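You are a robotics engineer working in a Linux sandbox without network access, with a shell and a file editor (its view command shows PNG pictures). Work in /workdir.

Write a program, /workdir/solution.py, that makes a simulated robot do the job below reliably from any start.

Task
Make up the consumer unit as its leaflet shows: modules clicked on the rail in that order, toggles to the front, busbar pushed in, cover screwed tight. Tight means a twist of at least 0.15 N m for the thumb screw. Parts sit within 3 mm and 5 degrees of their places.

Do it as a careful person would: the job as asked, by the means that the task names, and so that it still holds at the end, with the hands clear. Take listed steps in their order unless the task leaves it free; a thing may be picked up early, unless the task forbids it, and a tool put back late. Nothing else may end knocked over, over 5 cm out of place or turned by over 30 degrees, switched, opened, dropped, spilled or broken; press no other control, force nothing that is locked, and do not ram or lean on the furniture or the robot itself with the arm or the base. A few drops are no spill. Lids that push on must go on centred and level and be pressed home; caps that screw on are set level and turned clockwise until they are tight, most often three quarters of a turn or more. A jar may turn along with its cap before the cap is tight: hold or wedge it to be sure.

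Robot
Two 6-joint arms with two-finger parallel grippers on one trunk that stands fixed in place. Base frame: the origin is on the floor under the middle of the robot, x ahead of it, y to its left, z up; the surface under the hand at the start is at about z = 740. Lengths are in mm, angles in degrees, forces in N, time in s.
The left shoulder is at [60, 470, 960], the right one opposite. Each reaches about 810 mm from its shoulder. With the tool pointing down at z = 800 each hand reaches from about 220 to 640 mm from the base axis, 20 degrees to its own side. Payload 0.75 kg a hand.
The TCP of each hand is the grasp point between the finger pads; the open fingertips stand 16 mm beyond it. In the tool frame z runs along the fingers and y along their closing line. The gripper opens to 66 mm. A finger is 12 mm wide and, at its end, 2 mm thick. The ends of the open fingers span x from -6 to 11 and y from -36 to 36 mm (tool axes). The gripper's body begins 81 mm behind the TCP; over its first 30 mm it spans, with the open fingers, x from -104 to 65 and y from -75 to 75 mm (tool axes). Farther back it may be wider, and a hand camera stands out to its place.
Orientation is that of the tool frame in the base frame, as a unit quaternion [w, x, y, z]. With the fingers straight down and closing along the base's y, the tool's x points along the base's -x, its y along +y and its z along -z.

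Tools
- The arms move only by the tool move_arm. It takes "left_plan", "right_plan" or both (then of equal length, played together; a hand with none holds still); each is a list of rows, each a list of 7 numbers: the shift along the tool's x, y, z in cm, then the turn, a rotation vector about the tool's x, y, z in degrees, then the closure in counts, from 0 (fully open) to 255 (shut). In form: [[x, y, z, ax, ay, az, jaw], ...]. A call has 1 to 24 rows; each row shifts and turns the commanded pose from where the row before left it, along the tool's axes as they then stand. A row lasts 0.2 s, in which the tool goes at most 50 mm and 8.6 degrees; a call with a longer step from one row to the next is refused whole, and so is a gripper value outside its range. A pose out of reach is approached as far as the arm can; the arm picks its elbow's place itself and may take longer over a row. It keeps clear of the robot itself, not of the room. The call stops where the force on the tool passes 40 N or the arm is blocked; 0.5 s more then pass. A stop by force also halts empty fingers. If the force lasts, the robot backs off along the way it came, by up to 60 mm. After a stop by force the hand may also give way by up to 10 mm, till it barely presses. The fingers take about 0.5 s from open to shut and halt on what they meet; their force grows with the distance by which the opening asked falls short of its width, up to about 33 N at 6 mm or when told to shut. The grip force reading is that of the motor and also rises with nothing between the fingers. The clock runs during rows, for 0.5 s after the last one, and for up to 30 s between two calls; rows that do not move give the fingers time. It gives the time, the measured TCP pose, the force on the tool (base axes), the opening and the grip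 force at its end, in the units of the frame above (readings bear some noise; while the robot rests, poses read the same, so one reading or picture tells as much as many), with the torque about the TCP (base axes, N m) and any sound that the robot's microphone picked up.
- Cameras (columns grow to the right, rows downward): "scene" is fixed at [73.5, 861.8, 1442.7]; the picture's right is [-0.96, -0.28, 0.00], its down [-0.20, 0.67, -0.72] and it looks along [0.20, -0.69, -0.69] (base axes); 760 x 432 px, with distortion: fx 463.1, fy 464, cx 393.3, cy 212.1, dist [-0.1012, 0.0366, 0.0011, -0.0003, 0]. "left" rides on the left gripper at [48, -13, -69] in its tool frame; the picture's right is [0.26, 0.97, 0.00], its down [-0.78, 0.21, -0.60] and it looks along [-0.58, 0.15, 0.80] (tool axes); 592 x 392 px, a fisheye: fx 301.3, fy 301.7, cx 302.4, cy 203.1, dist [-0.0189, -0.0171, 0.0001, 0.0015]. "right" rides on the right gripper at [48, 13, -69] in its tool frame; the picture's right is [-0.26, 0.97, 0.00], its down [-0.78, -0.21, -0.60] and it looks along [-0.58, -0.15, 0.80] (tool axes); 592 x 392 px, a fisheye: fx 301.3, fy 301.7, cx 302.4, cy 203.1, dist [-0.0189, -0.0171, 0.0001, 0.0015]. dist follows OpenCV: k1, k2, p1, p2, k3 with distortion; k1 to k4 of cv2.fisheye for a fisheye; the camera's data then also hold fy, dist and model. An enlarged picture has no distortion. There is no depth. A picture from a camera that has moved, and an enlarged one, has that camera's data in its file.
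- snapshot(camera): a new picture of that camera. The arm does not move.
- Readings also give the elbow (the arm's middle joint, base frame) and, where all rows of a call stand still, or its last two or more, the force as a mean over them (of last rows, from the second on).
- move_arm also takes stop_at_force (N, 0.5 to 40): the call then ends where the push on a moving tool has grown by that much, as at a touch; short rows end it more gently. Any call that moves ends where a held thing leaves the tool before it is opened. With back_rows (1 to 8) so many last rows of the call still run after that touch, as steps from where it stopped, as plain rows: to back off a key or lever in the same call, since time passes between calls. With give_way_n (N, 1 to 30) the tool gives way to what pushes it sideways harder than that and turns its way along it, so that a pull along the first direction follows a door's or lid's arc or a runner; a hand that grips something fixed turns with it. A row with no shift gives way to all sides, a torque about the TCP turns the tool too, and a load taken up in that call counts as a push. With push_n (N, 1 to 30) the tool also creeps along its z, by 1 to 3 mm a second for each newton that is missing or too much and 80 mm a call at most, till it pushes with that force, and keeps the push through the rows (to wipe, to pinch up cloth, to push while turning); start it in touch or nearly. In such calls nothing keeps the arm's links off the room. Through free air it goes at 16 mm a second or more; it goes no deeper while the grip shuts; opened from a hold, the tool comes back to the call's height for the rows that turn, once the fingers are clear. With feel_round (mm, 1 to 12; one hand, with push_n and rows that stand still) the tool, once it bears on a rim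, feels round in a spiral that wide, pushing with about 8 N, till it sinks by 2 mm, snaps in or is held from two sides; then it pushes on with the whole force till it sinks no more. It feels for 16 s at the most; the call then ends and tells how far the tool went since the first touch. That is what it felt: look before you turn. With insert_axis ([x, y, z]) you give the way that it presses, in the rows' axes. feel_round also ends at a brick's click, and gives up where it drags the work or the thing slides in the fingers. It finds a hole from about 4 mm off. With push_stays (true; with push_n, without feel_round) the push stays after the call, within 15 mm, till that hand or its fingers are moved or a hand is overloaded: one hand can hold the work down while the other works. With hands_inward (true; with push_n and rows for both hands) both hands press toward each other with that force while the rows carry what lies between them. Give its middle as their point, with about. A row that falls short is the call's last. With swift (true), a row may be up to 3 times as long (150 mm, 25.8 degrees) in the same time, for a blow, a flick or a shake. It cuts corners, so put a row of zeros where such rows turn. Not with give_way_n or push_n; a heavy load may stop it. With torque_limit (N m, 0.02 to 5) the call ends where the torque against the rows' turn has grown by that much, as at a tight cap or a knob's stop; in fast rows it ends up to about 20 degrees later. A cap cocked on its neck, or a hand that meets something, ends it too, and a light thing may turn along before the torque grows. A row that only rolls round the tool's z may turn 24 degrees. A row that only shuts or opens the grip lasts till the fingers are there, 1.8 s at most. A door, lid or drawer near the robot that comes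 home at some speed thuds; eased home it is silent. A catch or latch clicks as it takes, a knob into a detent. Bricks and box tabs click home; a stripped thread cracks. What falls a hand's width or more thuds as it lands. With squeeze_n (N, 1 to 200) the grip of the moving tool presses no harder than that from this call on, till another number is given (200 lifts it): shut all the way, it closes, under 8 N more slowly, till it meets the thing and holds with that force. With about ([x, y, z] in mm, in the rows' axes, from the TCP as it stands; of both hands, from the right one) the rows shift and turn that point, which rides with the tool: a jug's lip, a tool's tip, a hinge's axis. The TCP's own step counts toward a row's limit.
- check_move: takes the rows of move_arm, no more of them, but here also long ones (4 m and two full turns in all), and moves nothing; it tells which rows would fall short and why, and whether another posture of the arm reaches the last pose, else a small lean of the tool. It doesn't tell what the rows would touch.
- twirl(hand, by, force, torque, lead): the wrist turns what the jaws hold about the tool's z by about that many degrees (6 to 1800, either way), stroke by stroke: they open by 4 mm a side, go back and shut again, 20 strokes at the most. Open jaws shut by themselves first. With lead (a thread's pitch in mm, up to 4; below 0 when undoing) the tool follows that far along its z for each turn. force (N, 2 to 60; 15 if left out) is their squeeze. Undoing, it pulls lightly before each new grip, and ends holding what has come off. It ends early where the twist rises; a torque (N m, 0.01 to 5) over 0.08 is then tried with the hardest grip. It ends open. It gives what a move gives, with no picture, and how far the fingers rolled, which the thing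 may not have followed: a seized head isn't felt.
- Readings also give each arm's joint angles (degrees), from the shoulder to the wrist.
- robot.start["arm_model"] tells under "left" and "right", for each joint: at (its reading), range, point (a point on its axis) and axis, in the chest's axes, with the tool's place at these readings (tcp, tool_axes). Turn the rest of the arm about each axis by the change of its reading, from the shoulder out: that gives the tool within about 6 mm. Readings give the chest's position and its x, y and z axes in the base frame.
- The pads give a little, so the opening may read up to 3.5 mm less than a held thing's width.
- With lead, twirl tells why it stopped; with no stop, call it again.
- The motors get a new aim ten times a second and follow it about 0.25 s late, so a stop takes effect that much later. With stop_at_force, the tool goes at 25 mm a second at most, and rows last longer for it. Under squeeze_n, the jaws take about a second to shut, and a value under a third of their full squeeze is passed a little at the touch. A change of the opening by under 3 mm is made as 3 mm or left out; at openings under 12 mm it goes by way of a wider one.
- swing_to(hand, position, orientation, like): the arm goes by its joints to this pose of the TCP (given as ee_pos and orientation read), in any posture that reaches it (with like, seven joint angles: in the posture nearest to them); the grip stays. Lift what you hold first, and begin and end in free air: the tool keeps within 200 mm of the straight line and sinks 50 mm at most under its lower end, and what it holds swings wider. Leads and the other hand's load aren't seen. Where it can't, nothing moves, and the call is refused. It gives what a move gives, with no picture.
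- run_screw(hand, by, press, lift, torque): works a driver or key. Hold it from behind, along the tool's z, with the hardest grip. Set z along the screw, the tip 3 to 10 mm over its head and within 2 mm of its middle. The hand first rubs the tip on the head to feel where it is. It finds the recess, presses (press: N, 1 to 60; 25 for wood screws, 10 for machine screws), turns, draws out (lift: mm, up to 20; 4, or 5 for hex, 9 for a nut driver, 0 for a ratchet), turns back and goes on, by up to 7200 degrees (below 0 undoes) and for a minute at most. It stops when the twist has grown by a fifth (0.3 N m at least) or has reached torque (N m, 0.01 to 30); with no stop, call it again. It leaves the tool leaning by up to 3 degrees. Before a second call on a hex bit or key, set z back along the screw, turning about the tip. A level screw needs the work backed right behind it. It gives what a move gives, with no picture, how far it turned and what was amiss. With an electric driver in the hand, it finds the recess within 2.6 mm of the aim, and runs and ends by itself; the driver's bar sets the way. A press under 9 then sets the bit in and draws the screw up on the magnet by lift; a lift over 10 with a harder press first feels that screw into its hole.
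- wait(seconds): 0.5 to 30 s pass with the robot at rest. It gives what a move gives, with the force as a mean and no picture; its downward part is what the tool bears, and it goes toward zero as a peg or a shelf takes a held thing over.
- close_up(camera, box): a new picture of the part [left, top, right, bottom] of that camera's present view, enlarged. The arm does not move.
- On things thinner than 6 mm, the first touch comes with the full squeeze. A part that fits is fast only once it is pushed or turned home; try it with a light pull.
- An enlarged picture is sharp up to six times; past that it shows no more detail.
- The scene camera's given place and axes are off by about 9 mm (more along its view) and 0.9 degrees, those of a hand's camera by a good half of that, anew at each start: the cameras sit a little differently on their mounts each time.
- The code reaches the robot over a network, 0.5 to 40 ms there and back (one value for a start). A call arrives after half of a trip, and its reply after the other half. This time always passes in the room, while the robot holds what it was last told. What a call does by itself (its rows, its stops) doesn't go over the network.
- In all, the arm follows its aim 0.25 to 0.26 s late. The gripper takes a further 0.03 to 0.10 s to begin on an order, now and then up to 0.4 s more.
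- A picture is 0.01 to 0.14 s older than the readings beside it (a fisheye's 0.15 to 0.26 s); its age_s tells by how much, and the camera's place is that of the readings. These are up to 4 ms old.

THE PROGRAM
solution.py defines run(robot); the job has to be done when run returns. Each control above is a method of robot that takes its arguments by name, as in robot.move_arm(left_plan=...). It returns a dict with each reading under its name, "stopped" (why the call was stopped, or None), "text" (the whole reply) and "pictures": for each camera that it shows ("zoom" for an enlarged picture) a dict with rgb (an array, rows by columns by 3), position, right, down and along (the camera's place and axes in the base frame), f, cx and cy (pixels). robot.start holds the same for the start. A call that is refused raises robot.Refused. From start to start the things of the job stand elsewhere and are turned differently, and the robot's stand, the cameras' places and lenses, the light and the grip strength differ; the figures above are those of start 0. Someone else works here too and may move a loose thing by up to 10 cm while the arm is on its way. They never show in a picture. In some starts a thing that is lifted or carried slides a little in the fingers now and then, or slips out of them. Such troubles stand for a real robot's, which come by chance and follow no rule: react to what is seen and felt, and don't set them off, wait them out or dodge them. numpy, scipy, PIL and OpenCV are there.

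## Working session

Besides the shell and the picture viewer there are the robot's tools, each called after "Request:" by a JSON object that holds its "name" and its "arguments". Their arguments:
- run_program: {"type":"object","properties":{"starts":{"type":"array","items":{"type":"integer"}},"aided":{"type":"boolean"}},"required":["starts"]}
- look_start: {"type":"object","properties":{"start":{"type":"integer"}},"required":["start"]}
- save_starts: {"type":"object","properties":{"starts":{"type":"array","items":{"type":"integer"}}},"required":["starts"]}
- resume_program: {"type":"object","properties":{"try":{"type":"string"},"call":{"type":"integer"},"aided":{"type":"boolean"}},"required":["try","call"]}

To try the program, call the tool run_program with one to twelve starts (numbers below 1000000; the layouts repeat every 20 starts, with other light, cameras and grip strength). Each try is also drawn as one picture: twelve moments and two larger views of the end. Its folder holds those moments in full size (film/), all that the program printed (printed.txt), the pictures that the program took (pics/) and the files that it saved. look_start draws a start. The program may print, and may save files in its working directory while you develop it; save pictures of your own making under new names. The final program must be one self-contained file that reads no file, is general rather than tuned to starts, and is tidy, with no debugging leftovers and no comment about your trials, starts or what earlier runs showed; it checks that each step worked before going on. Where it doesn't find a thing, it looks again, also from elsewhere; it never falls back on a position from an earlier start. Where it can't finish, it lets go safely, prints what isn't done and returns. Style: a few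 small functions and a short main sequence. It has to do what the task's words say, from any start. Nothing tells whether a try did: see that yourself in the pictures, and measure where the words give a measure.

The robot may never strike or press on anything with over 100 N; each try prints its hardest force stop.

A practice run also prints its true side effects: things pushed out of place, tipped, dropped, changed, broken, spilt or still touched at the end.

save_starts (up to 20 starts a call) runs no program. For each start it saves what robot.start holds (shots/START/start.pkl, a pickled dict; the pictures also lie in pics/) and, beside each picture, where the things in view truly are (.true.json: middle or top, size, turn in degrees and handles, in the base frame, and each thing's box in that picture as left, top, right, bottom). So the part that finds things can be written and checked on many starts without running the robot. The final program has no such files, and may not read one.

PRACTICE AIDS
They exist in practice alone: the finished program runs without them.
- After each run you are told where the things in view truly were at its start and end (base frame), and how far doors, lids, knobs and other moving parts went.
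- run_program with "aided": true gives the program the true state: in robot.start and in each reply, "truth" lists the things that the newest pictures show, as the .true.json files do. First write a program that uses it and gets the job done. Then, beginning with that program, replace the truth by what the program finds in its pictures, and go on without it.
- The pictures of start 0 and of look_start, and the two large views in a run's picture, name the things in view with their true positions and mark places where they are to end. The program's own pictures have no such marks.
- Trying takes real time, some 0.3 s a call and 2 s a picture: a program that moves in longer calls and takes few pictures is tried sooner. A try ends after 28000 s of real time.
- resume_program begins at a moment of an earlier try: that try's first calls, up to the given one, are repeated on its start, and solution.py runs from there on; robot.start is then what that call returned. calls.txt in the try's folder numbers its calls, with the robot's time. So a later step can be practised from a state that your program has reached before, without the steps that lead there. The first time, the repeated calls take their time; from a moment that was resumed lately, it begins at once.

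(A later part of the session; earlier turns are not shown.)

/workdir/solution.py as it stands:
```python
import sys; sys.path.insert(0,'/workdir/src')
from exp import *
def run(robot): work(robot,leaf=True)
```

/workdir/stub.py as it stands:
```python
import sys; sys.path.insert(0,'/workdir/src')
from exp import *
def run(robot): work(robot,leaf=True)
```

View /workdir/tmp/v.jpg

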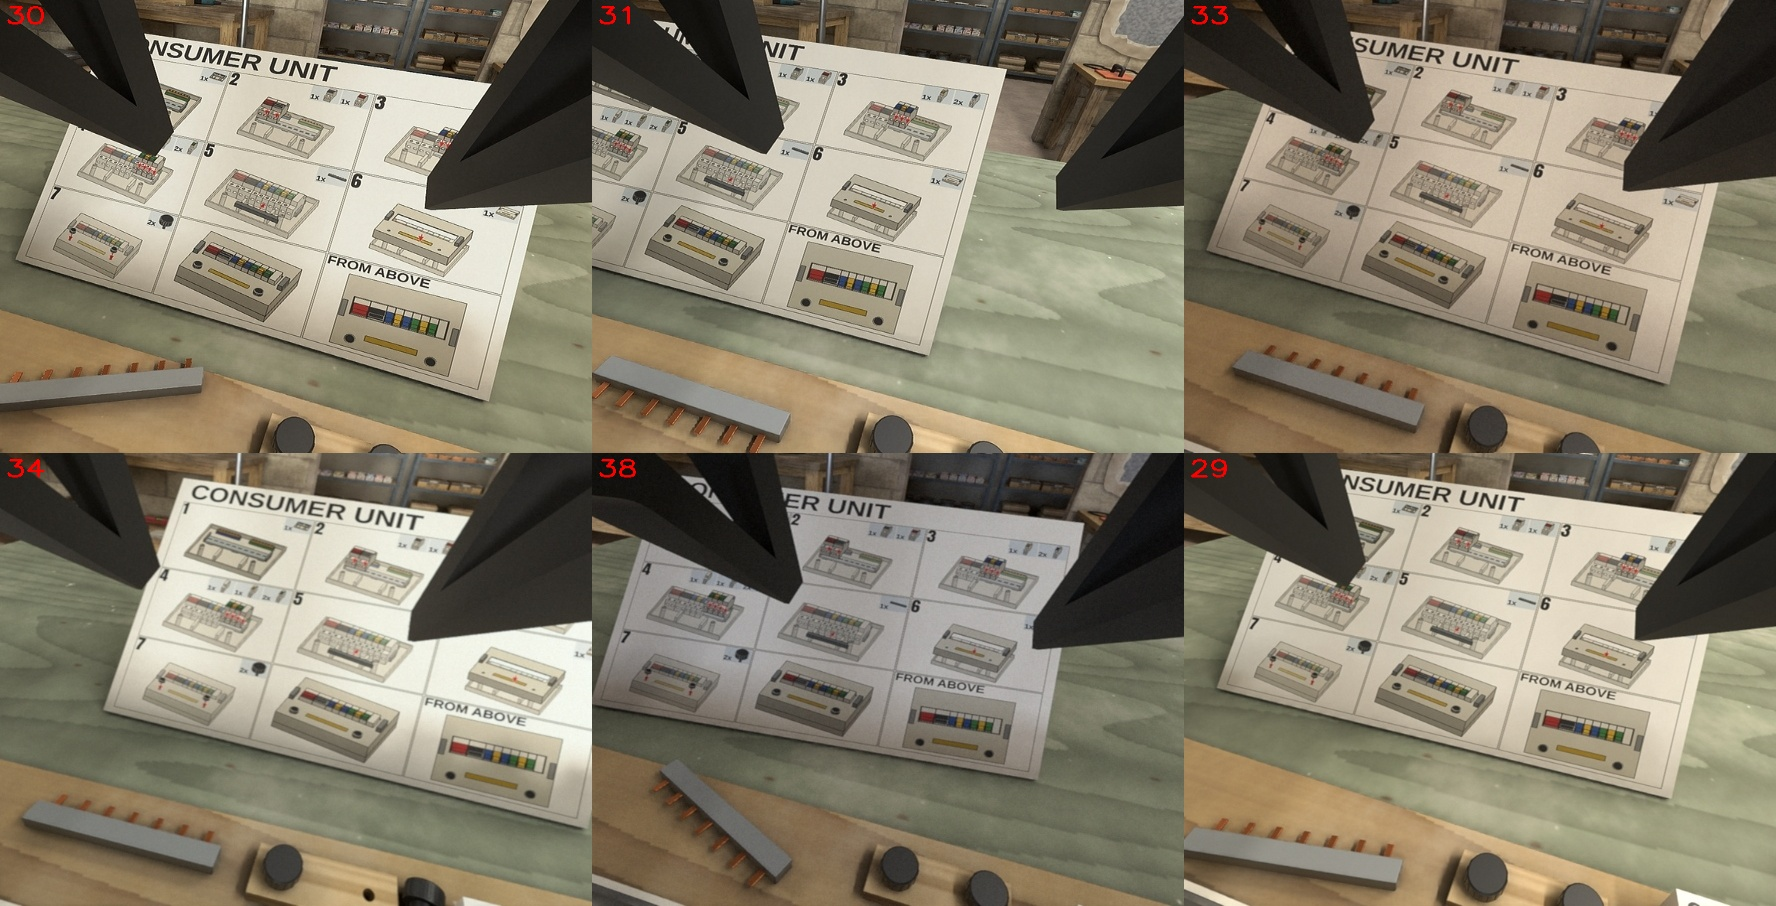

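```bash
cd /workdir; cp stub.py solution.py; rm -rf old/src_038; cp -r src old/src_038
```

```text
(no output)
```

Request:
{"name": "run_program", "arguments": {"starts": [20,24,25,47,28,32,35,36,37,39,49,53], "aided": true}}

```text
start 20: the program ran to its end; ended at 1560 s after 839 calls; force stops 1, the hardest at 40 N; side effects: none; picture: runs/038_start20/film.png
truly, at the start (base frame, mm): consumer unit middle [303.0, 163.0, 779.0], turned -91.0 degrees; comb busbar middle [453.0, 191.0, 756.0], turned -91.0 degrees; unit cover middle [316.0, 448.0, 778.0], turned -91.0 degrees; red main switch middle [406.0, -28.0, 785.0], turned -91.0 degrees; black trip switch middle [270.0, -77.0, 785.0], turned -91.0 degrees; blue breaker middle [404.0, -138.0, 785.0], turned -91.0 degrees; yellow breaker middle [403.0, -233.0, 785.0], turned -91.0 degrees; blue breaker middle [269.0, -187.0, 785.0], turned -91.0 degrees; green breaker middle [405.0, -88.0, 785.0], turned -91.0 degrees; yellow breaker middle [271.0, -17.0, 785.0], turned -91.0 degrees; green breaker middle [269.0, -137.0, 785.0], turned -91.0 degrees; blank module middle [404.0, -188.0, 781.0], turned -91.0 degrees; thumb screw middle [447.0, 86.0, 765.0], turned -91.0 degrees; thumb screw middle [471.0, 35.0, 760.0], turned -124.0 degrees; consumer unit kit board middle [333.0, 163.0, 751.0], turned -91.0 degrees; consumer unit leaflet middle [648.0, 110.0, 873.0], turned -89.0 degrees
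truly, at the end (base frame, mm): consumer unit middle [302.0, 164.0, 779.0], turned -91.0 degrees; comb busbar middle [273.0, 147.0, 786.0], turned -91.0 degrees; unit cover middle [300.0, 163.0, 800.0], turned -91.0 degrees; red main switch middle [318.0, 245.0, 799.0], turned -91.0 degrees; black trip switch middle [318.0, 209.0, 799.0], turned -91.0 degrees; blue breaker middle [317.0, 182.0, 799.0], turned -91.0 degrees; yellow breaker middle [317.0, 164.0, 799.0], turned -91.0 degrees; blue breaker middle [317.0, 146.0, 799.0], turned -91.0 degrees; green breaker middle [316.0, 128.0, 799.0], turned -91.0 degrees; yellow breaker middle [316.0, 110.0, 799.0], turned -91.0 degrees; green breaker middle [316.0, 92.0, 799.0], turned -91.0 degrees; blank module middle [315.0, 74.0, 795.0], turned -91.0 degrees; thumb screw middle [228.0, 81.0, 819.0], turned 161.0 degrees; thumb screw middle [417.0, 121.0, 761.0], turned 76.0 degrees; consumer unit kit board middle [333.0, 163.0, 751.0], turned -91.0 degrees; consumer unit leaflet middle [648.0, 110.0, 873.0], turned -89.0 degrees
Trouble: the left arm was stopped: stopped in row 6 (left hand): the held thing left the tool; the commanded pose is now the measured one.
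Trouble: the fingers missed the busbar part.
Trouble: the busbar did not go in.
Trouble: the unit part is not where it was.
Trouble: the left arm was stopped: stopped in row 3 (left hand): the held thing left the tool; the commanded pose is now the measured one.
Trouble: the unit part is not where it was.
Trouble: a place is out of the left arm's reach.
Trouble: the unit part is not where it was.
Trouble: a place is out of the left arm's reach.
Trouble: the left arm was stopped: stopped in row 3 (left hand): the force on the tool passed its limit at 40 N (the readings are from after the stop); the commanded pose is now the measured one.
NOT DONE start the left screw there was too much trouble

start 24: the program ran to its end; ended at 1275 s after 687 calls; force stops 0; side effects: none; picture: runs/038_start24/film.png
truly, at the start (base frame, mm): consumer unit middle [298.0, 173.0, 779.0], turned -88.0 degrees; comb busbar middle [447.0, 207.0, 756.0], turned -88.0 degrees; unit cover middle [300.0, 458.0, 778.0], turned -88.0 degrees; red main switch middle [409.0, -14.0, 785.0], turned -88.0 degrees; black trip switch middle [275.0, -68.0, 785.0], turned -88.0 degrees; blue breaker middle [412.0, -124.0, 785.0], turned -88.0 degrees; yellow breaker middle [415.0, -219.0, 785.0], turned -88.0 degrees; blue breaker middle [279.0, -178.0, 785.0], turned -88.0 degrees; green breaker middle [411.0, -74.0, 785.0], turned -88.0 degrees; yellow breaker middle [274.0, -8.0, 785.0], turned -88.0 degrees; green breaker middle [277.0, -128.0, 785.0], turned -88.0 degrees; blank module middle [414.0, -174.0, 781.0], turned -88.0 degrees; thumb screw middle [445.0, 102.0, 765.0], turned -88.0 degrees; thumb screw middle [447.0, 49.0, 765.0], turned -88.0 degrees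; consumer unit kit board middle [328.0, 173.0, 751.0], turned -88.0 degrees; consumer unit leaflet middle [620.0, 227.0, 873.0], turned -86.0 degrees
truly, at the end (base frame, mm): consumer unit middle [295.0, 179.0, 779.0], turned -89.0 degrees; comb busbar middle [266.0, 162.0, 786.0], turned -89.0 degrees; unit cover middle [295.0, 179.0, 800.0], turned -89.0 degrees; red main switch middle [308.0, 260.0, 799.0], turned -89.0 degrees; black trip switch middle [309.0, 224.0, 799.0], turned -89.0 degrees; blue breaker middle [309.0, 197.0, 799.0], turned -89.0 degrees; yellow breaker middle [309.0, 180.0, 799.0], turned -89.0 degrees; blue breaker middle [310.0, 161.0, 799.0], turned -89.0 degrees; green breaker middle [310.0, 143.0, 799.0], turned -89.0 degrees; yellow breaker middle [310.0, 125.0, 799.0], turned -89.0 degrees; green breaker middle [311.0, 107.0, 799.0], turned -89.0 degrees; blank module middle [310.0, 89.0, 795.0], turned -89.0 degrees; thumb screw middle [224.0, 256.0, 819.0], turned -118.0 degrees; thumb screw middle [224.0, 93.0, 819.0], turned 119.0 degrees; consumer unit kit board middle [328.0, 174.0, 751.0], turned -88.0 degrees; consumer unit leaflet middle [620.0, 227.0, 873.0], turned -86.0 degrees
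truly, parts that move: brown mailer right inner wall turns from 90 (shut) to 0 (open) degrees: 0 at the start, 0 to 0 on the way, 0 at the end
Trouble: the fingers missed the busbar part.
Trouble: the screw part is not where it was.
Trouble: no way to grip the screw part was found.
Trouble: no way to grip the screw part was found.
Trouble: no way to grip the screw part was found.
Trouble: no way to grip the screw part was found.
Trouble: no way to grip the screw part was found.
Trouble: no way to grip the screw part was found.
NOT DONE start the left screw there was too much trouble

start 25: the program ran to its end; ended at 1393 s after 809 calls; force stops 0; side effects: none; picture: runs/038_start25/film.png
truly, at the start (base frame, mm): consumer unit middle [347.0, 166.0, 779.0], turned -89.0 degrees; comb busbar middle [497.0, 198.0, 756.0], turned -89.0 degrees; unit cover middle [353.0, 451.0, 778.0], turned -89.0 degrees; red main switch middle [455.0, -23.0, 785.0], turned -89.0 degrees; black trip switch middle [320.0, -75.0, 785.0], turned -89.0 degrees; blue breaker middle [456.0, -133.0, 785.0], turned -89.0 degrees; yellow breaker middle [457.0, -228.0, 785.0], turned -89.0 degrees; blue breaker middle [322.0, -185.0, 785.0], turned -89.0 degrees; green breaker middle [455.0, -83.0, 785.0], turned -89.0 degrees; yellow breaker middle [319.0, -15.0, 785.0], turned -89.0 degrees; green breaker middle [321.0, -135.0, 785.0], turned -89.0 degrees; blank module middle [457.0, -183.0, 781.0], turned -89.0 degrees; thumb screw middle [493.0, 93.0, 765.0], turned -89.0 degrees; thumb screw middle [494.0, 40.0, 765.0], turned -89.0 degrees; consumer unit kit board middle [377.0, 166.0, 751.0], turned -89.0 degrees; consumer unit leaflet middle [696.0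, 204.0, 873.0], turned -79.0 degrees
truly, at the end (base frame, mm): consumer unit middle [345.0, 168.0, 779.0], turned -90.0 degrees; comb busbar middle [317.0, 150.0, 786.0], turned -90.0 degrees; unit cover middle [345.0, 166.0, 800.0], turned -90.0 degrees; red main switch middle [360.0, 249.0, 799.0], turned -90.0 degrees; black trip switch middle [360.0, 213.0, 799.0], turned -90.0 degrees; blue breaker middle [360.0, 186.0, 799.0], turned -90.0 degrees; yellow breaker middle [360.0, 168.0, 799.0], turned -90.0 degrees; blue breaker middle [360.0, 150.0, 799.0], turned -90.0 degrees; green breaker middle [360.0, 132.0, 799.0], turned -90.0 degrees; yellow breaker middle [360.0, 114.0, 799.0], turned -90.0 degrees; green breaker middle [360.0, 96.0, 799.0], turned -90.0 degrees; blank module middle [360.0, 78.0, 795.0], turned -90.0 degrees; thumb screw middle [273.0, 253.0, 814.0], turned -126.0 degrees; thumb screw middle [273.0, 83.0, 814.0], turned 174.0 degrees; consumer unit kit board middle [378.0, 166.0, 751.0], turned -89.0 degrees
truly, parts that move: brown mailer right inner wall turns from 90 (shut) to 0 (open) degrees: 0 at the start, 0 to 0 on the way, 0 at the end
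Trouble: the fingers missed the busbar part.
Trouble: the fingers missed the busbar part.
Trouble: the fingers missed the busbar part.
Trouble: the fingers missed the busbar part.

start 47: the program ran to its end; ended at 1686 s after 932 calls; force stops 0; side effects: none; picture: runs/038_start47/film.png
truly, at the start (base frame, mm): consumer unit middle [349.0, 153.0, 779.0], turned -88.0 degrees; comb busbar middle [498.0, 187.0, 756.0], turned -88.0 degrees; unit cover middle [351.0, 438.0, 778.0], turned -88.0 degrees; red main switch middle [459.0, -34.0, 785.0], turned -88.0 degrees; black trip switch middle [384.0, -261.0, 767.0], turned -78.0 degrees; blue breaker middle [463.0, -144.0, 785.0], turned -88.0 degrees; yellow breaker middle [465.0, -239.0, 785.0], turned -88.0 degrees; blue breaker middle [329.0, -198.0, 785.0], turned -88.0 degrees; green breaker middle [461.0, -94.0, 785.0], turned -88.0 degrees; yellow breaker middle [324.0, -28.0, 785.0], turned -88.0 degrees; green breaker middle [328.0, -148.0, 785.0], turned -88.0 degrees; blank module middle [464.0, -194.0, 781.0], turned -88.0 degrees; thumb screw middle [496.0, 82.0, 765.0], turned -88.0 degrees; thumb screw middle [498.0, 29.0, 765.0], turned -88.0 degrees; consumer unit kit board middle [379.0, 154.0, 751.0], turned -88.0 degrees; consumer unit leaflet middle [689.0, 56.0, 873.0], turned -94.0 degrees
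truly, at the end (base frame, mm): consumer unit middle [347.0, 156.0, 779.0], turned -89.0 degrees; comb busbar middle [319.0, 137.0, 786.0], turned -89.0 degrees; unit cover middle [346.0, 156.0, 800.0], turned -89.0 degrees; red main switch middle [361.0, 238.0, 799.0], turned -89.0 degrees; black trip switch middle [362.0, 202.0, 799.0], turned -89.0 degrees; blue breaker middle [362.0, 175.0, 799.0], turned -89.0 degrees; yellow breaker middle [362.0, 157.0, 799.0], turned -89.0 degrees; blue breaker middle [363.0, 139.0, 799.0], turned -89.0 degrees; green breaker middle [363.0, 121.0, 799.0], turned -89.0 degrees; yellow breaker middle [363.0, 103.0, 799.0], turned -89.0 degrees; green breaker middle [363.0, 85.0, 799.0], turned -89.0 degrees; blank module middle [364.0, 67.0, 795.0], turned -89.0 degrees; thumb screw middle [277.0, 70.0, 814.0], turned -133.0 degrees; thumb screw middle [274.0, 240.0, 814.0], turned 147.0 degrees; consumer unit kit board middle [379.0, 155.0, 751.0], turned -88.0 degrees; consumer unit leaflet middle [689.0, 56.0, 873.0], turned -94.0 degrees
truly, parts that move: brown mailer right inner wall turns from 90 (shut) to 0 (open) degrees: 0 at the start, 0 to 0 on the way, 0 at the end
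Trouble: the right arm was stopped: stopped in row 7 (right hand): the held thing left the tool; the commanded pose is now the measured one.
Trouble: the fingers missed the busbar part.
Trouble: the busbar did not go in.
Trouble: no way to grip the busbar part was found.
Trouble: no way to grip the busbar part was found.
Trouble: the screw part is not where it was.

start 28: the program ran to its end; ended at 1258 s after 725 calls; force stops 0; side effects: none; picture: runs/038_start28/film.png
truly, at the start (base frame, mm): consumer unit middle [345.0, 295.0, 779.0], turned -90.0 degrees; comb busbar middle [495.0, 326.0, 756.0], turned -90.0 degrees; unit cover middle [355.0, 580.0, 778.0], turned -90.0 degrees; red main switch middle [451.0, 106.0, 785.0], turned -90.0 degrees; black trip switch middle [316.0, 55.0, 785.0], turned -90.0 degrees; blue breaker middle [451.0, -4.0, 785.0], turned -90.0 degrees; yellow breaker middle [451.0, -99.0, 785.0], turned -90.0 degrees; blue breaker middle [316.0, -55.0, 785.0], turned -90.0 degrees; green breaker middle [451.0, 46.0, 785.0], turned -90.0 degrees; yellow breaker middle [316.0, 115.0, 785.0], turned -90.0 degrees; green breaker middle [316.0, -5.0, 785.0], turned -90.0 degrees; blank module middle [451.0, -54.0, 781.0], turned -90.0 degrees; thumb screw middle [490.0, 221.0, 765.0], turned -90.0 degrees; thumb screw middle [490.0, 168.0, 765.0], turned -90.0 degrees; consumer unit kit board middle [375.0, 295.0, 751.0], turned -90.0 degrees; consumer unit leaflet middle [679.0, 277.0, 873.0], turned -82.0 degrees
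truly, at the end (base frame, mm): consumer unit middle [344.0, 298.0, 779.0], turned -90.0 degrees; comb busbar middle [316.0, 282.0, 786.0], turned -91.0 degrees; unit cover middle [344.0, 298.0, 800.0], turned -90.0 degrees; red main switch middle [360.0, 379.0, 799.0], turned -90.0 degrees; black trip switch middle [360.0, 343.0, 799.0], turned -90.0 degrees; blue breaker middle [360.0, 316.0, 799.0], turned -90.0 degrees; yellow breaker middle [359.0, 298.0, 799.0], turned -90.0 degrees; blue breaker middle [359.0, 280.0, 799.0], turned -90.0 degrees; green breaker middle [359.0, 262.0, 799.0], turned -90.0 degrees; yellow breaker middle [359.0, 244.0, 799.0], turned -90.0 degrees; green breaker middle [359.0, 226.0, 799.0], turned -90.0 degrees; blank module middle [358.0, 208.0, 795.0], turned -90.0 degrees; thumb screw middle [273.0, 383.0, 814.0], turned -103.0 degrees; thumb screw middle [272.0, 213.0, 814.0], turned -132.0 degrees; consumer unit kit board middle [376.0, 296.0, 751.0], turned -90.0 degrees
Trouble: the left arm was stopped: stopped in row 8 (left hand): the held thing left the tool; the commanded pose is now the measured one.
Trouble: the left arm was stopped: stopped in row 6 (left hand): the held thing left the tool; the commanded pose is now the measured one.

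start 32: the program ran to its end; ended at 1399 s after 603 calls; force stops 0; side effects: none; picture: runs/038_start32/film.png
truly, at the start (base frame, mm): consumer unit middle [339.0, 244.0, 779.0], turned -90.0 degrees; comb busbar middle [489.0, 273.0, 756.0], turned -90.0 degrees; unit cover middle [351.0, 529.0, 778.0], turned -90.0 degrees; red main switch middle [443.0, 53.0, 785.0], turned -90.0 degrees; black trip switch middle [308.0, 4.0, 785.0], turned -90.0 degrees; blue breaker middle [443.0, -57.0, 785.0], turned -90.0 degrees; yellow breaker middle [442.0, -152.0, 785.0], turned -90.0 degrees; blue breaker middle [308.0, -106.0, 785.0], turned -90.0 degrees; green breaker middle [443.0, -7.0, 785.0], turned -90.0 degrees; yellow breaker middle [308.0, 64.0, 785.0], turned -90.0 degrees; green breaker middle [308.0, -56.0, 785.0], turned -90.0 degrees; blank module middle [443.0, -107.0, 781.0], turned -90.0 degrees; thumb screw middle [484.0, 168.0, 765.0], turned -90.0 degrees; thumb screw middle [484.0, 115.0, 765.0], turned -90.0 degrees; consumer unit leaflet middle [657.0, 330.0, 873.0], turned -86.0 degrees; consumer unit kit board middle [369.0, 244.0, 751.0], turned -90.0 degrees
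truly, at the end (base frame, mm): consumer unit middle [339.0, 244.0, 779.0], turned -90.0 degrees; comb busbar middle [490.0, 273.0, 756.0], turned -90.0 degrees; unit cover middle [351.0, 529.0, 778.0], turned -90.0 degrees; red main switch middle [355.0, 325.0, 799.0], turned -90.0 degrees; black trip switch middle [355.0, 289.0, 799.0], turned -90.0 degrees; blue breaker middle [354.0, 262.0, 799.0], turned -90.0 degrees; yellow breaker middle [354.0, 244.0, 799.0], turned -90.0 degrees; blue breaker middle [245.0, -75.0, 785.0], turned 179.0 degrees; green breaker middle [443.0, -7.0, 785.0], turned -90.0 degrees; yellow breaker middle [309.0, 64.0, 785.0], turned -90.0 degrees; green breaker middle [308.0, -56.0, 785.0], turned -90.0 degrees; blank module middle [443.0, -107.0, 781.0], turned -90.0 degrees; thumb screw middle [484.0, 168.0, 765.0], turned -90.0 degrees; thumb screw middle [484.0, 115.0, 765.0], turned -90.0 degrees; consumer unit kit board middle [369.0, 244.0, 751.0], turned -90.0 degrees
Trouble: the red part is not where it was.
Trouble: the black part is not where it was.
Trouble: the black part is not where it was.
Trouble: the black part is not where it was.
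Trouble: the black part is not where it was.
Trouble: the yellow part is not where it was.
Trouble: the blue part is not where it was.
Trouble: the blue part is not where it was.
Trouble: the blue part is not where it was.
Trouble: the blue part is not where it was.
Trouble: the blue part is not where it was.
Trouble: the blue part is not where it was.
Trouble: the blue part is not where it was.
NOT DONE click the blue module on there was too much trouble

start 35: the program ran to its end; ended at 1333 s after 505 calls; force stops 0; side effects: none; picture: runs/038_start35/film.png
truly, at the start (base frame, mm): consumer unit middle [300.0, 360.0, 779.0], turned -90.0 degrees; comb busbar middle [450.0, 391.0, 756.0], turned -90.0 degrees; unit cover middle [308.0, 645.0, 778.0], turned -90.0 degrees; red main switch middle [406.0, 171.0, 785.0], turned -90.0 degrees; black trip switch middle [272.0, 120.0, 785.0], turned -90.0 degrees; blue breaker middle [407.0, 61.0, 785.0], turned -90.0 degrees; yellow breaker middle [408.0, -34.0, 785.0], turned -90.0 degrees; blue breaker middle [272.0, 10.0, 785.0], turned -90.0 degrees; green breaker middle [407.0, 111.0, 785.0], turned -90.0 degrees; yellow breaker middle [271.0, 180.0, 785.0], turned -90.0 degrees; green breaker middle [272.0, 60.0, 785.0], turned -90.0 degrees; blank module middle [407.0, 11.0, 781.0], turned -90.0 degrees; thumb screw middle [445.0, 286.0, 765.0], turned -90.0 degrees; thumb screw middle [446.0, 233.0, 765.0], turned -90.0 degrees; consumer unit kit board middle [330.0, 360.0, 751.0], turned -90.0 degrees; consumer unit leaflet middle [625.0, 239.0, 873.0], turned -86.0 degrees
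truly, at the end (base frame, mm): consumer unit middle [300.0, 361.0, 779.0], turned -90.0 degrees; comb busbar middle [450.0, 391.0, 756.0], turned -90.0 degrees; unit cover middle [308.0, 645.0, 778.0], turned -90.0 degrees; red main switch middle [314.0, 442.0, 799.0], turned -89.0 degrees; black trip switch middle [315.0, 406.0, 799.0], turned -89.0 degrees; blue breaker middle [315.0, 379.0, 799.0], turned -89.0 degrees; yellow breaker middle [315.0, 361.0, 799.0], turned -89.0 degrees; blue breaker middle [275.0, 27.0, 786.0], turned -90.0 degrees; green breaker middle [407.0, 111.0, 785.0], turned -90.0 degrees; yellow breaker middle [271.0, 180.0, 785.0], turned -90.0 degrees; green breaker middle [272.0, 61.0, 785.0], turned -90.0 degrees; blank module middle [407.0, 11.0, 781.0], turned -90.0 degrees; thumb screw middle [445.0, 286.0, 765.0], turned -90.0 degrees; thumb screw middle [446.0, 233.0, 765.0], turned -90.0 degrees; consumer unit leaflet middle [625.0, 239.0, 873.0], turned -86.0 degrees; consumer unit kit board middle [330.0, 360.0, 751.0], turned -90.0 degrees
truly, parts that move: brown mailer right inner wall turns from 90 (shut) to 0 (open) degrees: 0 at the start, 0 to 0 on the way, 0 at the end
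Trouble: the yellow part is not where it was.
Trouble: no blue part was found.
Trouble: the left arm was stopped: stopped in row 5 (left hand): the held thing left the tool; the commanded pose is now the measured one.
Trouble: the left arm was stopped: stopped in row 8 (left hand): the held thing left the tool; the commanded pose is now the measured one.
Trouble: no blue part was found.
Trouble: no blue part was found.
Trouble: no blue part was found.
Trouble: no blue part was found.
NOT DONE click the blue module on there was too much trouble

start 36: the program ran to its end; ended at 1637 s after 920 calls; force stops 0; side effects: none; picture: runs/038_start36/film.png
truly, at the start (base frame, mm): consumer unit middle [290.0, 117.0, 779.0], turned -89.0 degrees; comb busbar middle [439.0, 150.0, 756.0], turned -89.0 degrees; unit cover middle [294.0, 402.0, 778.0], turned -89.0 degrees; red main switch middle [398.0, -71.0, 785.0], turned -89.0 degrees; black trip switch middle [264.0, -124.0, 785.0], turned -89.0 degrees; blue breaker middle [401.0, -181.0, 785.0], turned -89.0 degrees; yellow breaker middle [403.0, -276.0, 785.0], turned -89.0 degrees; blue breaker middle [267.0, -234.0, 785.0], turned -89.0 degrees; green breaker middle [400.0, -131.0, 785.0], turned -89.0 degrees; yellow breaker middle [263.0, -64.0, 785.0], turned -89.0 degrees; green breaker middle [266.0, -184.0, 785.0], turned -89.0 degrees; blank module middle [402.0, -231.0, 781.0], turned -89.0 degrees; thumb screw middle [436.0, 45.0, 765.0], turned -89.0 degrees; thumb screw middle [437.0, -8.0, 765.0], turned -89.0 degrees; consumer unit kit board middle [320.0, 117.0, 751.0], turned -89.0 degrees; consumer unit leaflet middle [637.0, 57.0, 873.0], turned -98.0 degrees
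truly, at the end (base frame, mm): consumer unit middle [287.0, 120.0, 779.0], turned -90.0 degrees; comb busbar middle [259.0, 102.0, 786.0], turned -90.0 degrees; unit cover middle [286.0, 123.0, 800.0], turned -90.0 degrees; red main switch middle [302.0, 201.0, 799.0], turned -90.0 degrees; black trip switch middle [302.0, 165.0, 799.0], turned -90.0 degrees; blue breaker middle [302.0, 138.0, 799.0], turned -90.0 degrees; yellow breaker middle [302.0, 120.0, 799.0], turned -90.0 degrees; blue breaker middle [303.0, 102.0, 799.0], turned -90.0 degrees; green breaker middle [303.0, 84.0, 799.0], turned -90.0 degrees; yellow breaker middle [303.0, 66.0, 799.0], turned -90.0 degrees; green breaker middle [303.0, 48.0, 799.0], turned -90.0 degrees; blank module middle [303.0, 30.0, 795.0], turned -90.0 degrees; thumb screw middle [215.0, 205.0, 814.0], turned 70.0 degrees; thumb screw middle [216.0, 35.0, 814.0], turned 161.0 degrees; consumer unit kit board middle [320.0, 118.0, 751.0], turned -89.0 degrees; consumer unit leaflet middle [637.0, 57.0, 873.0], turned -98.0 degrees
truly, parts that move: brown mailer right inner wall turns from 90 (shut) to 0 (open) degrees: 0 at the start, 0 to 0 on the way, 0 at the end
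Trouble: the busbar did not go in.
Trouble: no way to grip the busbar part was found.
Trouble: the busbar did not go in.
Trouble: no way to grip the busbar part was found.
Trouble: the screw part is not where it was.

start 37: the program ran to its end; ended at 1026 s after 536 calls; force stops 0; side effects: none; picture: runs/038_start37/film.png
truly, at the start (base frame, mm): consumer unit middle [360.0, 234.0, 779.0], turned -90.0 degrees; comb busbar middle [510.0, 264.0, 756.0], turned -90.0 degrees; unit cover middle [369.0, 519.0, 778.0], turned -90.0 degrees; red main switch middle [465.0, 44.0, 785.0], turned -90.0 degrees; black trip switch middle [330.0, -6.0, 785.0], turned -90.0 degrees; blue breaker middle [465.0, -66.0, 785.0], turned -90.0 degrees; yellow breaker middle [466.0, -161.0, 785.0], turned -90.0 degrees; blue breaker middle [331.0, -116.0, 785.0], turned -90.0 degrees; green breaker middle [465.0, -16.0, 785.0], turned -90.0 degrees; yellow breaker middle [330.0, 54.0, 785.0], turned -90.0 degrees; green breaker middle [330.0, -66.0, 785.0], turned -90.0 degrees; blank module middle [466.0, -116.0, 781.0], turned -90.0 degrees; thumb screw middle [505.0, 159.0, 765.0], turned -90.0 degrees; thumb screw middle [505.0, 106.0, 765.0], turned -90.0 degrees; consumer unit kit board middle [390.0, 234.0, 751.0], turned -90.0 degrees; consumer unit leaflet middle [706.0, 257.0, 873.0], turned -100.0 degrees
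truly, at the end (base frame, mm): consumer unit middle [360.0, 235.0, 779.0], turned -90.0 degrees; comb busbar middle [332.0, 219.0, 786.0], turned -90.0 degrees; unit cover middle [370.0, 519.0, 778.0], turned -90.0 degrees; red main switch middle [375.0, 316.0, 799.0], turned -90.0 degrees; black trip switch middle [375.0, 280.0, 799.0], turned -90.0 degrees; blue breaker middle [375.0, 253.0, 799.0], turned -90.0 degrees; yellow breaker middle [375.0, 235.0, 799.0], turned -90.0 degrees; blue breaker middle [375.0, 217.0, 799.0], turned -90.0 degrees; green breaker middle [375.0, 199.0, 799.0], turned -90.0 degrees; yellow breaker middle [376.0, 181.0, 799.0], turned -90.0 degrees; green breaker middle [376.0, 163.0, 799.0], turned -90.0 degrees; blank module middle [376.0, 145.0, 795.0], turned -90.0 degrees; thumb screw middle [505.0, 160.0, 765.0], turned -90.0 degrees; thumb screw middle [505.0, 107.0, 765.0], turned -90.0 degrees; consumer unit kit board middle [390.0, 234.0, 751.0], turned -90.0 degrees
Trouble: the fingers missed the busbar part.
Trouble: the fingers missed the busbar part.
Trouble: the fingers missed the busbar part.
Trouble: the busbar did not go in.
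Trouble: the busbar did not go in.
Trouble: no way to grip the busbar part was found.
Trouble: the busbar did not go in.
NOT DONE push the busbar in there was too much trouble

start 39: the program ran to its end; ended at 1223 s after 634 calls; force stops 0; side effects: none; picture: runs/038_start39/film.png
truly, at the start (base frame, mm): consumer unit middle [292.0, 330.0, 779.0], turned -90.0 degrees; comb busbar middle [442.0, 360.0, 756.0], turned -90.0 degrees; unit cover middle [301.0, 615.0, 778.0], turned -90.0 degrees; red main switch middle [398.0, 140.0, 785.0], turned -90.0 degrees; black trip switch middle [263.0, 90.0, 785.0], turned -90.0 degrees; blue breaker middle [399.0, 30.0, 785.0], turned -90.0 degrees; yellow breaker middle [399.0, -65.0, 785.0], turned -90.0 degrees; blue breaker middle [264.0, -20.0, 785.0], turned -90.0 degrees; green breaker middle [398.0, 80.0, 785.0], turned -90.0 degrees; yellow breaker middle [263.0, 150.0, 785.0], turned -90.0 degrees; green breaker middle [264.0, 30.0, 785.0], turned -90.0 degrees; blank module middle [399.0, -20.0, 781.0], turned -90.0 degrees; thumb screw middle [438.0, 255.0, 765.0], turned -90.0 degrees; thumb screw middle [438.0, 202.0, 765.0], turned -90.0 degrees; consumer unit kit board middle [322.0, 330.0, 751.0], turned -90.0 degrees; consumer unit leaflet middle [650.0, 337.0, 873.0], turned -99.0 degrees
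truly, at the end (base frame, mm): consumer unit middle [292.0, 333.0, 779.0], turned -90.0 degrees; comb busbar middle [263.0, 314.0, 786.0], turned -90.0 degrees; unit cover middle [290.0, 332.0, 800.0], turned -90.0 degrees; red main switch middle [307.0, 414.0, 799.0], turned -90.0 degrees; black trip switch middle [307.0, 378.0, 799.0], turned -90.0 degrees; blue breaker middle [307.0, 351.0, 799.0], turned -90.0 degrees; yellow breaker middle [307.0, 333.0, 799.0], turned -90.0 degrees; blue breaker middle [307.0, 316.0, 799.0], turned -90.0 degrees; green breaker middle [307.0, 297.0, 799.0], turned -90.0 degrees; yellow breaker middle [307.0, 279.0, 799.0], turned -90.0 degrees; green breaker middle [307.0, 261.0, 799.0], turned -90.0 degrees; blank module middle [306.0, 243.0, 795.0], turned -90.0 degrees; thumb screw middle [226.0, 418.0, 819.0], turned -80.0 degrees; thumb screw middle [220.0, 248.0, 819.0], turned -151.0 degrees; consumer unit kit board middle [322.0, 331.0, 751.0], turned -90.0 degrees
truly, parts that move: brown mailer right inner wall turns from 90 (shut) to 0 (open) degrees: 0 at the start, 0 to 0 on the way, 0 at the end
Trouble: the fingers missed the busbar part.
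Trouble: the screw part is not where it was.
Trouble: the screw part is not where it was.
Trouble: the screw part is not where it was.
Trouble: the fingers missed the screw part.
Trouble: the fingers missed the screw part.
Trouble: no way to grip the screw part was found.
Trouble: the screw part is not where it was.
NOT DONE start the left screw there was too much trouble

start 49: the program ran to its end; ended at 1411 s after 789 calls; force stops 1, the hardest at 40 N; side effects: none; picture: runs/038_start49/film.png
truly, at the start (base frame, mm): consumer unit middle [398.0, 268.0, 779.0], turned -92.0 degrees; comb busbar middle [529.0, 301.0, 756.0], turned -83.0 degrees; unit cover middle [419.0, 553.0, 778.0], turned -92.0 degrees; red main switch middle [569.0, -60.0, 766.0], turned -2.0 degrees; black trip switch middle [513.0, 73.0, 785.0], turned -92.0 degrees; blue breaker middle [491.0, -36.0, 785.0], turned -92.0 degrees; yellow breaker middle [487.0, -131.0, 785.0], turned -92.0 degrees; blue breaker middle [354.0, -80.0, 785.0], turned -92.0 degrees; green breaker middle [493.0, 14.0, 785.0], turned -92.0 degrees; yellow breaker middle [361.0, 89.0, 785.0], turned -92.0 degrees; green breaker middle [356.0, -30.0, 785.0], turned -92.0 degrees; blank module middle [489.0, -86.0, 781.0], turned -92.0 degrees; thumb screw middle [540.0, 188.0, 765.0], turned -92.0 degrees; thumb screw middle [538.0, 135.0, 765.0], turned -92.0 degrees; consumer unit kit board middle [428.0, 267.0, 751.0], turned -92.0 degrees
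truly, at the end (base frame, mm): consumer unit middle [396.0, 271.0, 779.0], turned -92.0 degrees; comb busbar middle [367.0, 255.0, 786.0], turned -92.0 degrees; unit cover middle [396.0, 270.0, 800.0], turned -93.0 degrees; red main switch middle [414.0, 352.0, 799.0], turned -92.0 degrees; black trip switch middle [412.0, 316.0, 799.0], turned -92.0 degrees; blue breaker middle [411.0, 289.0, 799.0], turned -92.0 degrees; yellow breaker middle [411.0, 271.0, 799.0], turned -92.0 degrees; blue breaker middle [410.0, 253.0, 799.0], turned -92.0 degrees; green breaker middle [409.0, 235.0, 799.0], turned -92.0 degrees; yellow breaker middle [409.0, 217.0, 799.0], turned -92.0 degrees; green breaker middle [408.0, 199.0, 799.0], turned -92.0 degrees; blank module middle [407.0, 181.0, 795.0], turned -92.0 degrees; thumb screw middle [327.0, 359.0, 814.0], turned -109.0 degrees; thumb screw middle [320.0, 189.0, 814.0], turned -144.0 degrees; consumer unit kit board middle [428.0, 268.0, 751.0], turned -92.0 degrees
Trouble: no green part was found.
Trouble: the left arm was stopped: stopped in row 8 (left hand): the force on the tool passed its limit at 40 N (the readings are from after the stop); the commanded pose is now the measured one.

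start 53: the program ran to its end; ended at 1338 s after 775 calls; force stops 0; side effects: none; picture: runs/038_start53/film.png
truly, at the start (base frame, mm): consumer unit middle [303.0, 269.0, 779.0], turned -92.0 degrees; comb busbar middle [454.0, 294.0, 756.0], turned -92.0 degrees; unit cover middle [353.0, 550.0, 778.0], turned 76.0 degrees; red main switch middle [297.0, -159.0, 765.0], turned -92.0 degrees; black trip switch middle [266.0, 30.0, 785.0], turned -92.0 degrees; blue breaker middle [399.0, -34.0, 785.0], turned -92.0 degrees; yellow breaker middle [396.0, -129.0, 785.0], turned -92.0 degrees; blue breaker middle [262.0, -80.0, 785.0], turned -92.0 degrees; green breaker middle [400.0, 16.0, 785.0], turned -92.0 degrees; yellow breaker middle [267.0, 90.0, 785.0], turned -92.0 degrees; green breaker middle [264.0, -30.0, 785.0], turned -92.0 degrees; blank module middle [397.0, -84.0, 781.0], turned -92.0 degrees; thumb screw middle [446.0, 189.0, 765.0], turned -92.0 degrees; thumb screw middle [444.0, 136.0, 765.0], turned -92.0 degrees; consumer unit kit board middle [333.0, 268.0, 751.0], turned -92.0 degrees; consumer unit leaflet middle [628.0, 268.0, 873.0], turned -93.0 degrees
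truly, at the end (base frame, mm): consumer unit middle [301.0, 275.0, 779.0], turned -93.0 degrees; comb busbar middle [272.0, 257.0, 786.0], turned -93.0 degrees; unit cover middle [299.0, 277.0, 800.0], turned -93.0 degrees; red main switch middle [320.0, 355.0, 799.0], turned -93.0 degrees; black trip switch middle [318.0, 319.0, 799.0], turned -93.0 degrees; blue breaker middle [317.0, 292.0, 799.0], turned -93.0 degrees; yellow breaker middle [316.0, 274.0, 799.0], turned -93.0 degrees; blue breaker middle [315.0, 256.0, 799.0], turned -93.0 degrees; green breaker middle [314.0, 238.0, 799.0], turned -93.0 degrees; yellow breaker middle [313.0, 220.0, 799.0], turned -93.0 degrees; green breaker middle [312.0, 202.0, 799.0], turned -93.0 degrees; blank module middle [311.0, 184.0, 795.0], turned -93.0 degrees; thumb screw middle [234.0, 363.0, 814.0], turned -141.0 degrees; thumb screw middle [225.0, 194.0, 814.0], turned -157.0 degrees; consumer unit kit board middle [333.0, 268.0, 751.0], turned -92.0 degrees; consumer unit leaflet middle [628.0, 268.0, 873.0], turned -93.0 degrees
truly, parts that move: brown mailer right inner wall turns from 90 (shut) to 0 (open) degrees: 0 at the start, 0 to 0 on the way, 0 at the end
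Trouble: the left arm was stopped: stopped in row 6 (left hand): the held thing left the tool; the commanded pose is now the measured one.
```

```bash
cd /workdir; wc -l src/*.py; ls runs | tail -15
```

```text
  273 src/arm.py
  208 src/bench.py
   63 src/calib.py
   74 src/dbg.py
  187 src/detect.py
   29 src/exp.py
   80 src/geo.py
  447 src/job.py
  198 src/parts.py
  104 src/plan.py
  190 src/vis.py
 1853 total
037_start33
037_start34
037_start38
038_start20
038_start24
038_start25
038_start28
038_start32
038_start35
038_start36
038_start37
038_start39
038_start47
038_start49
038_start53
```

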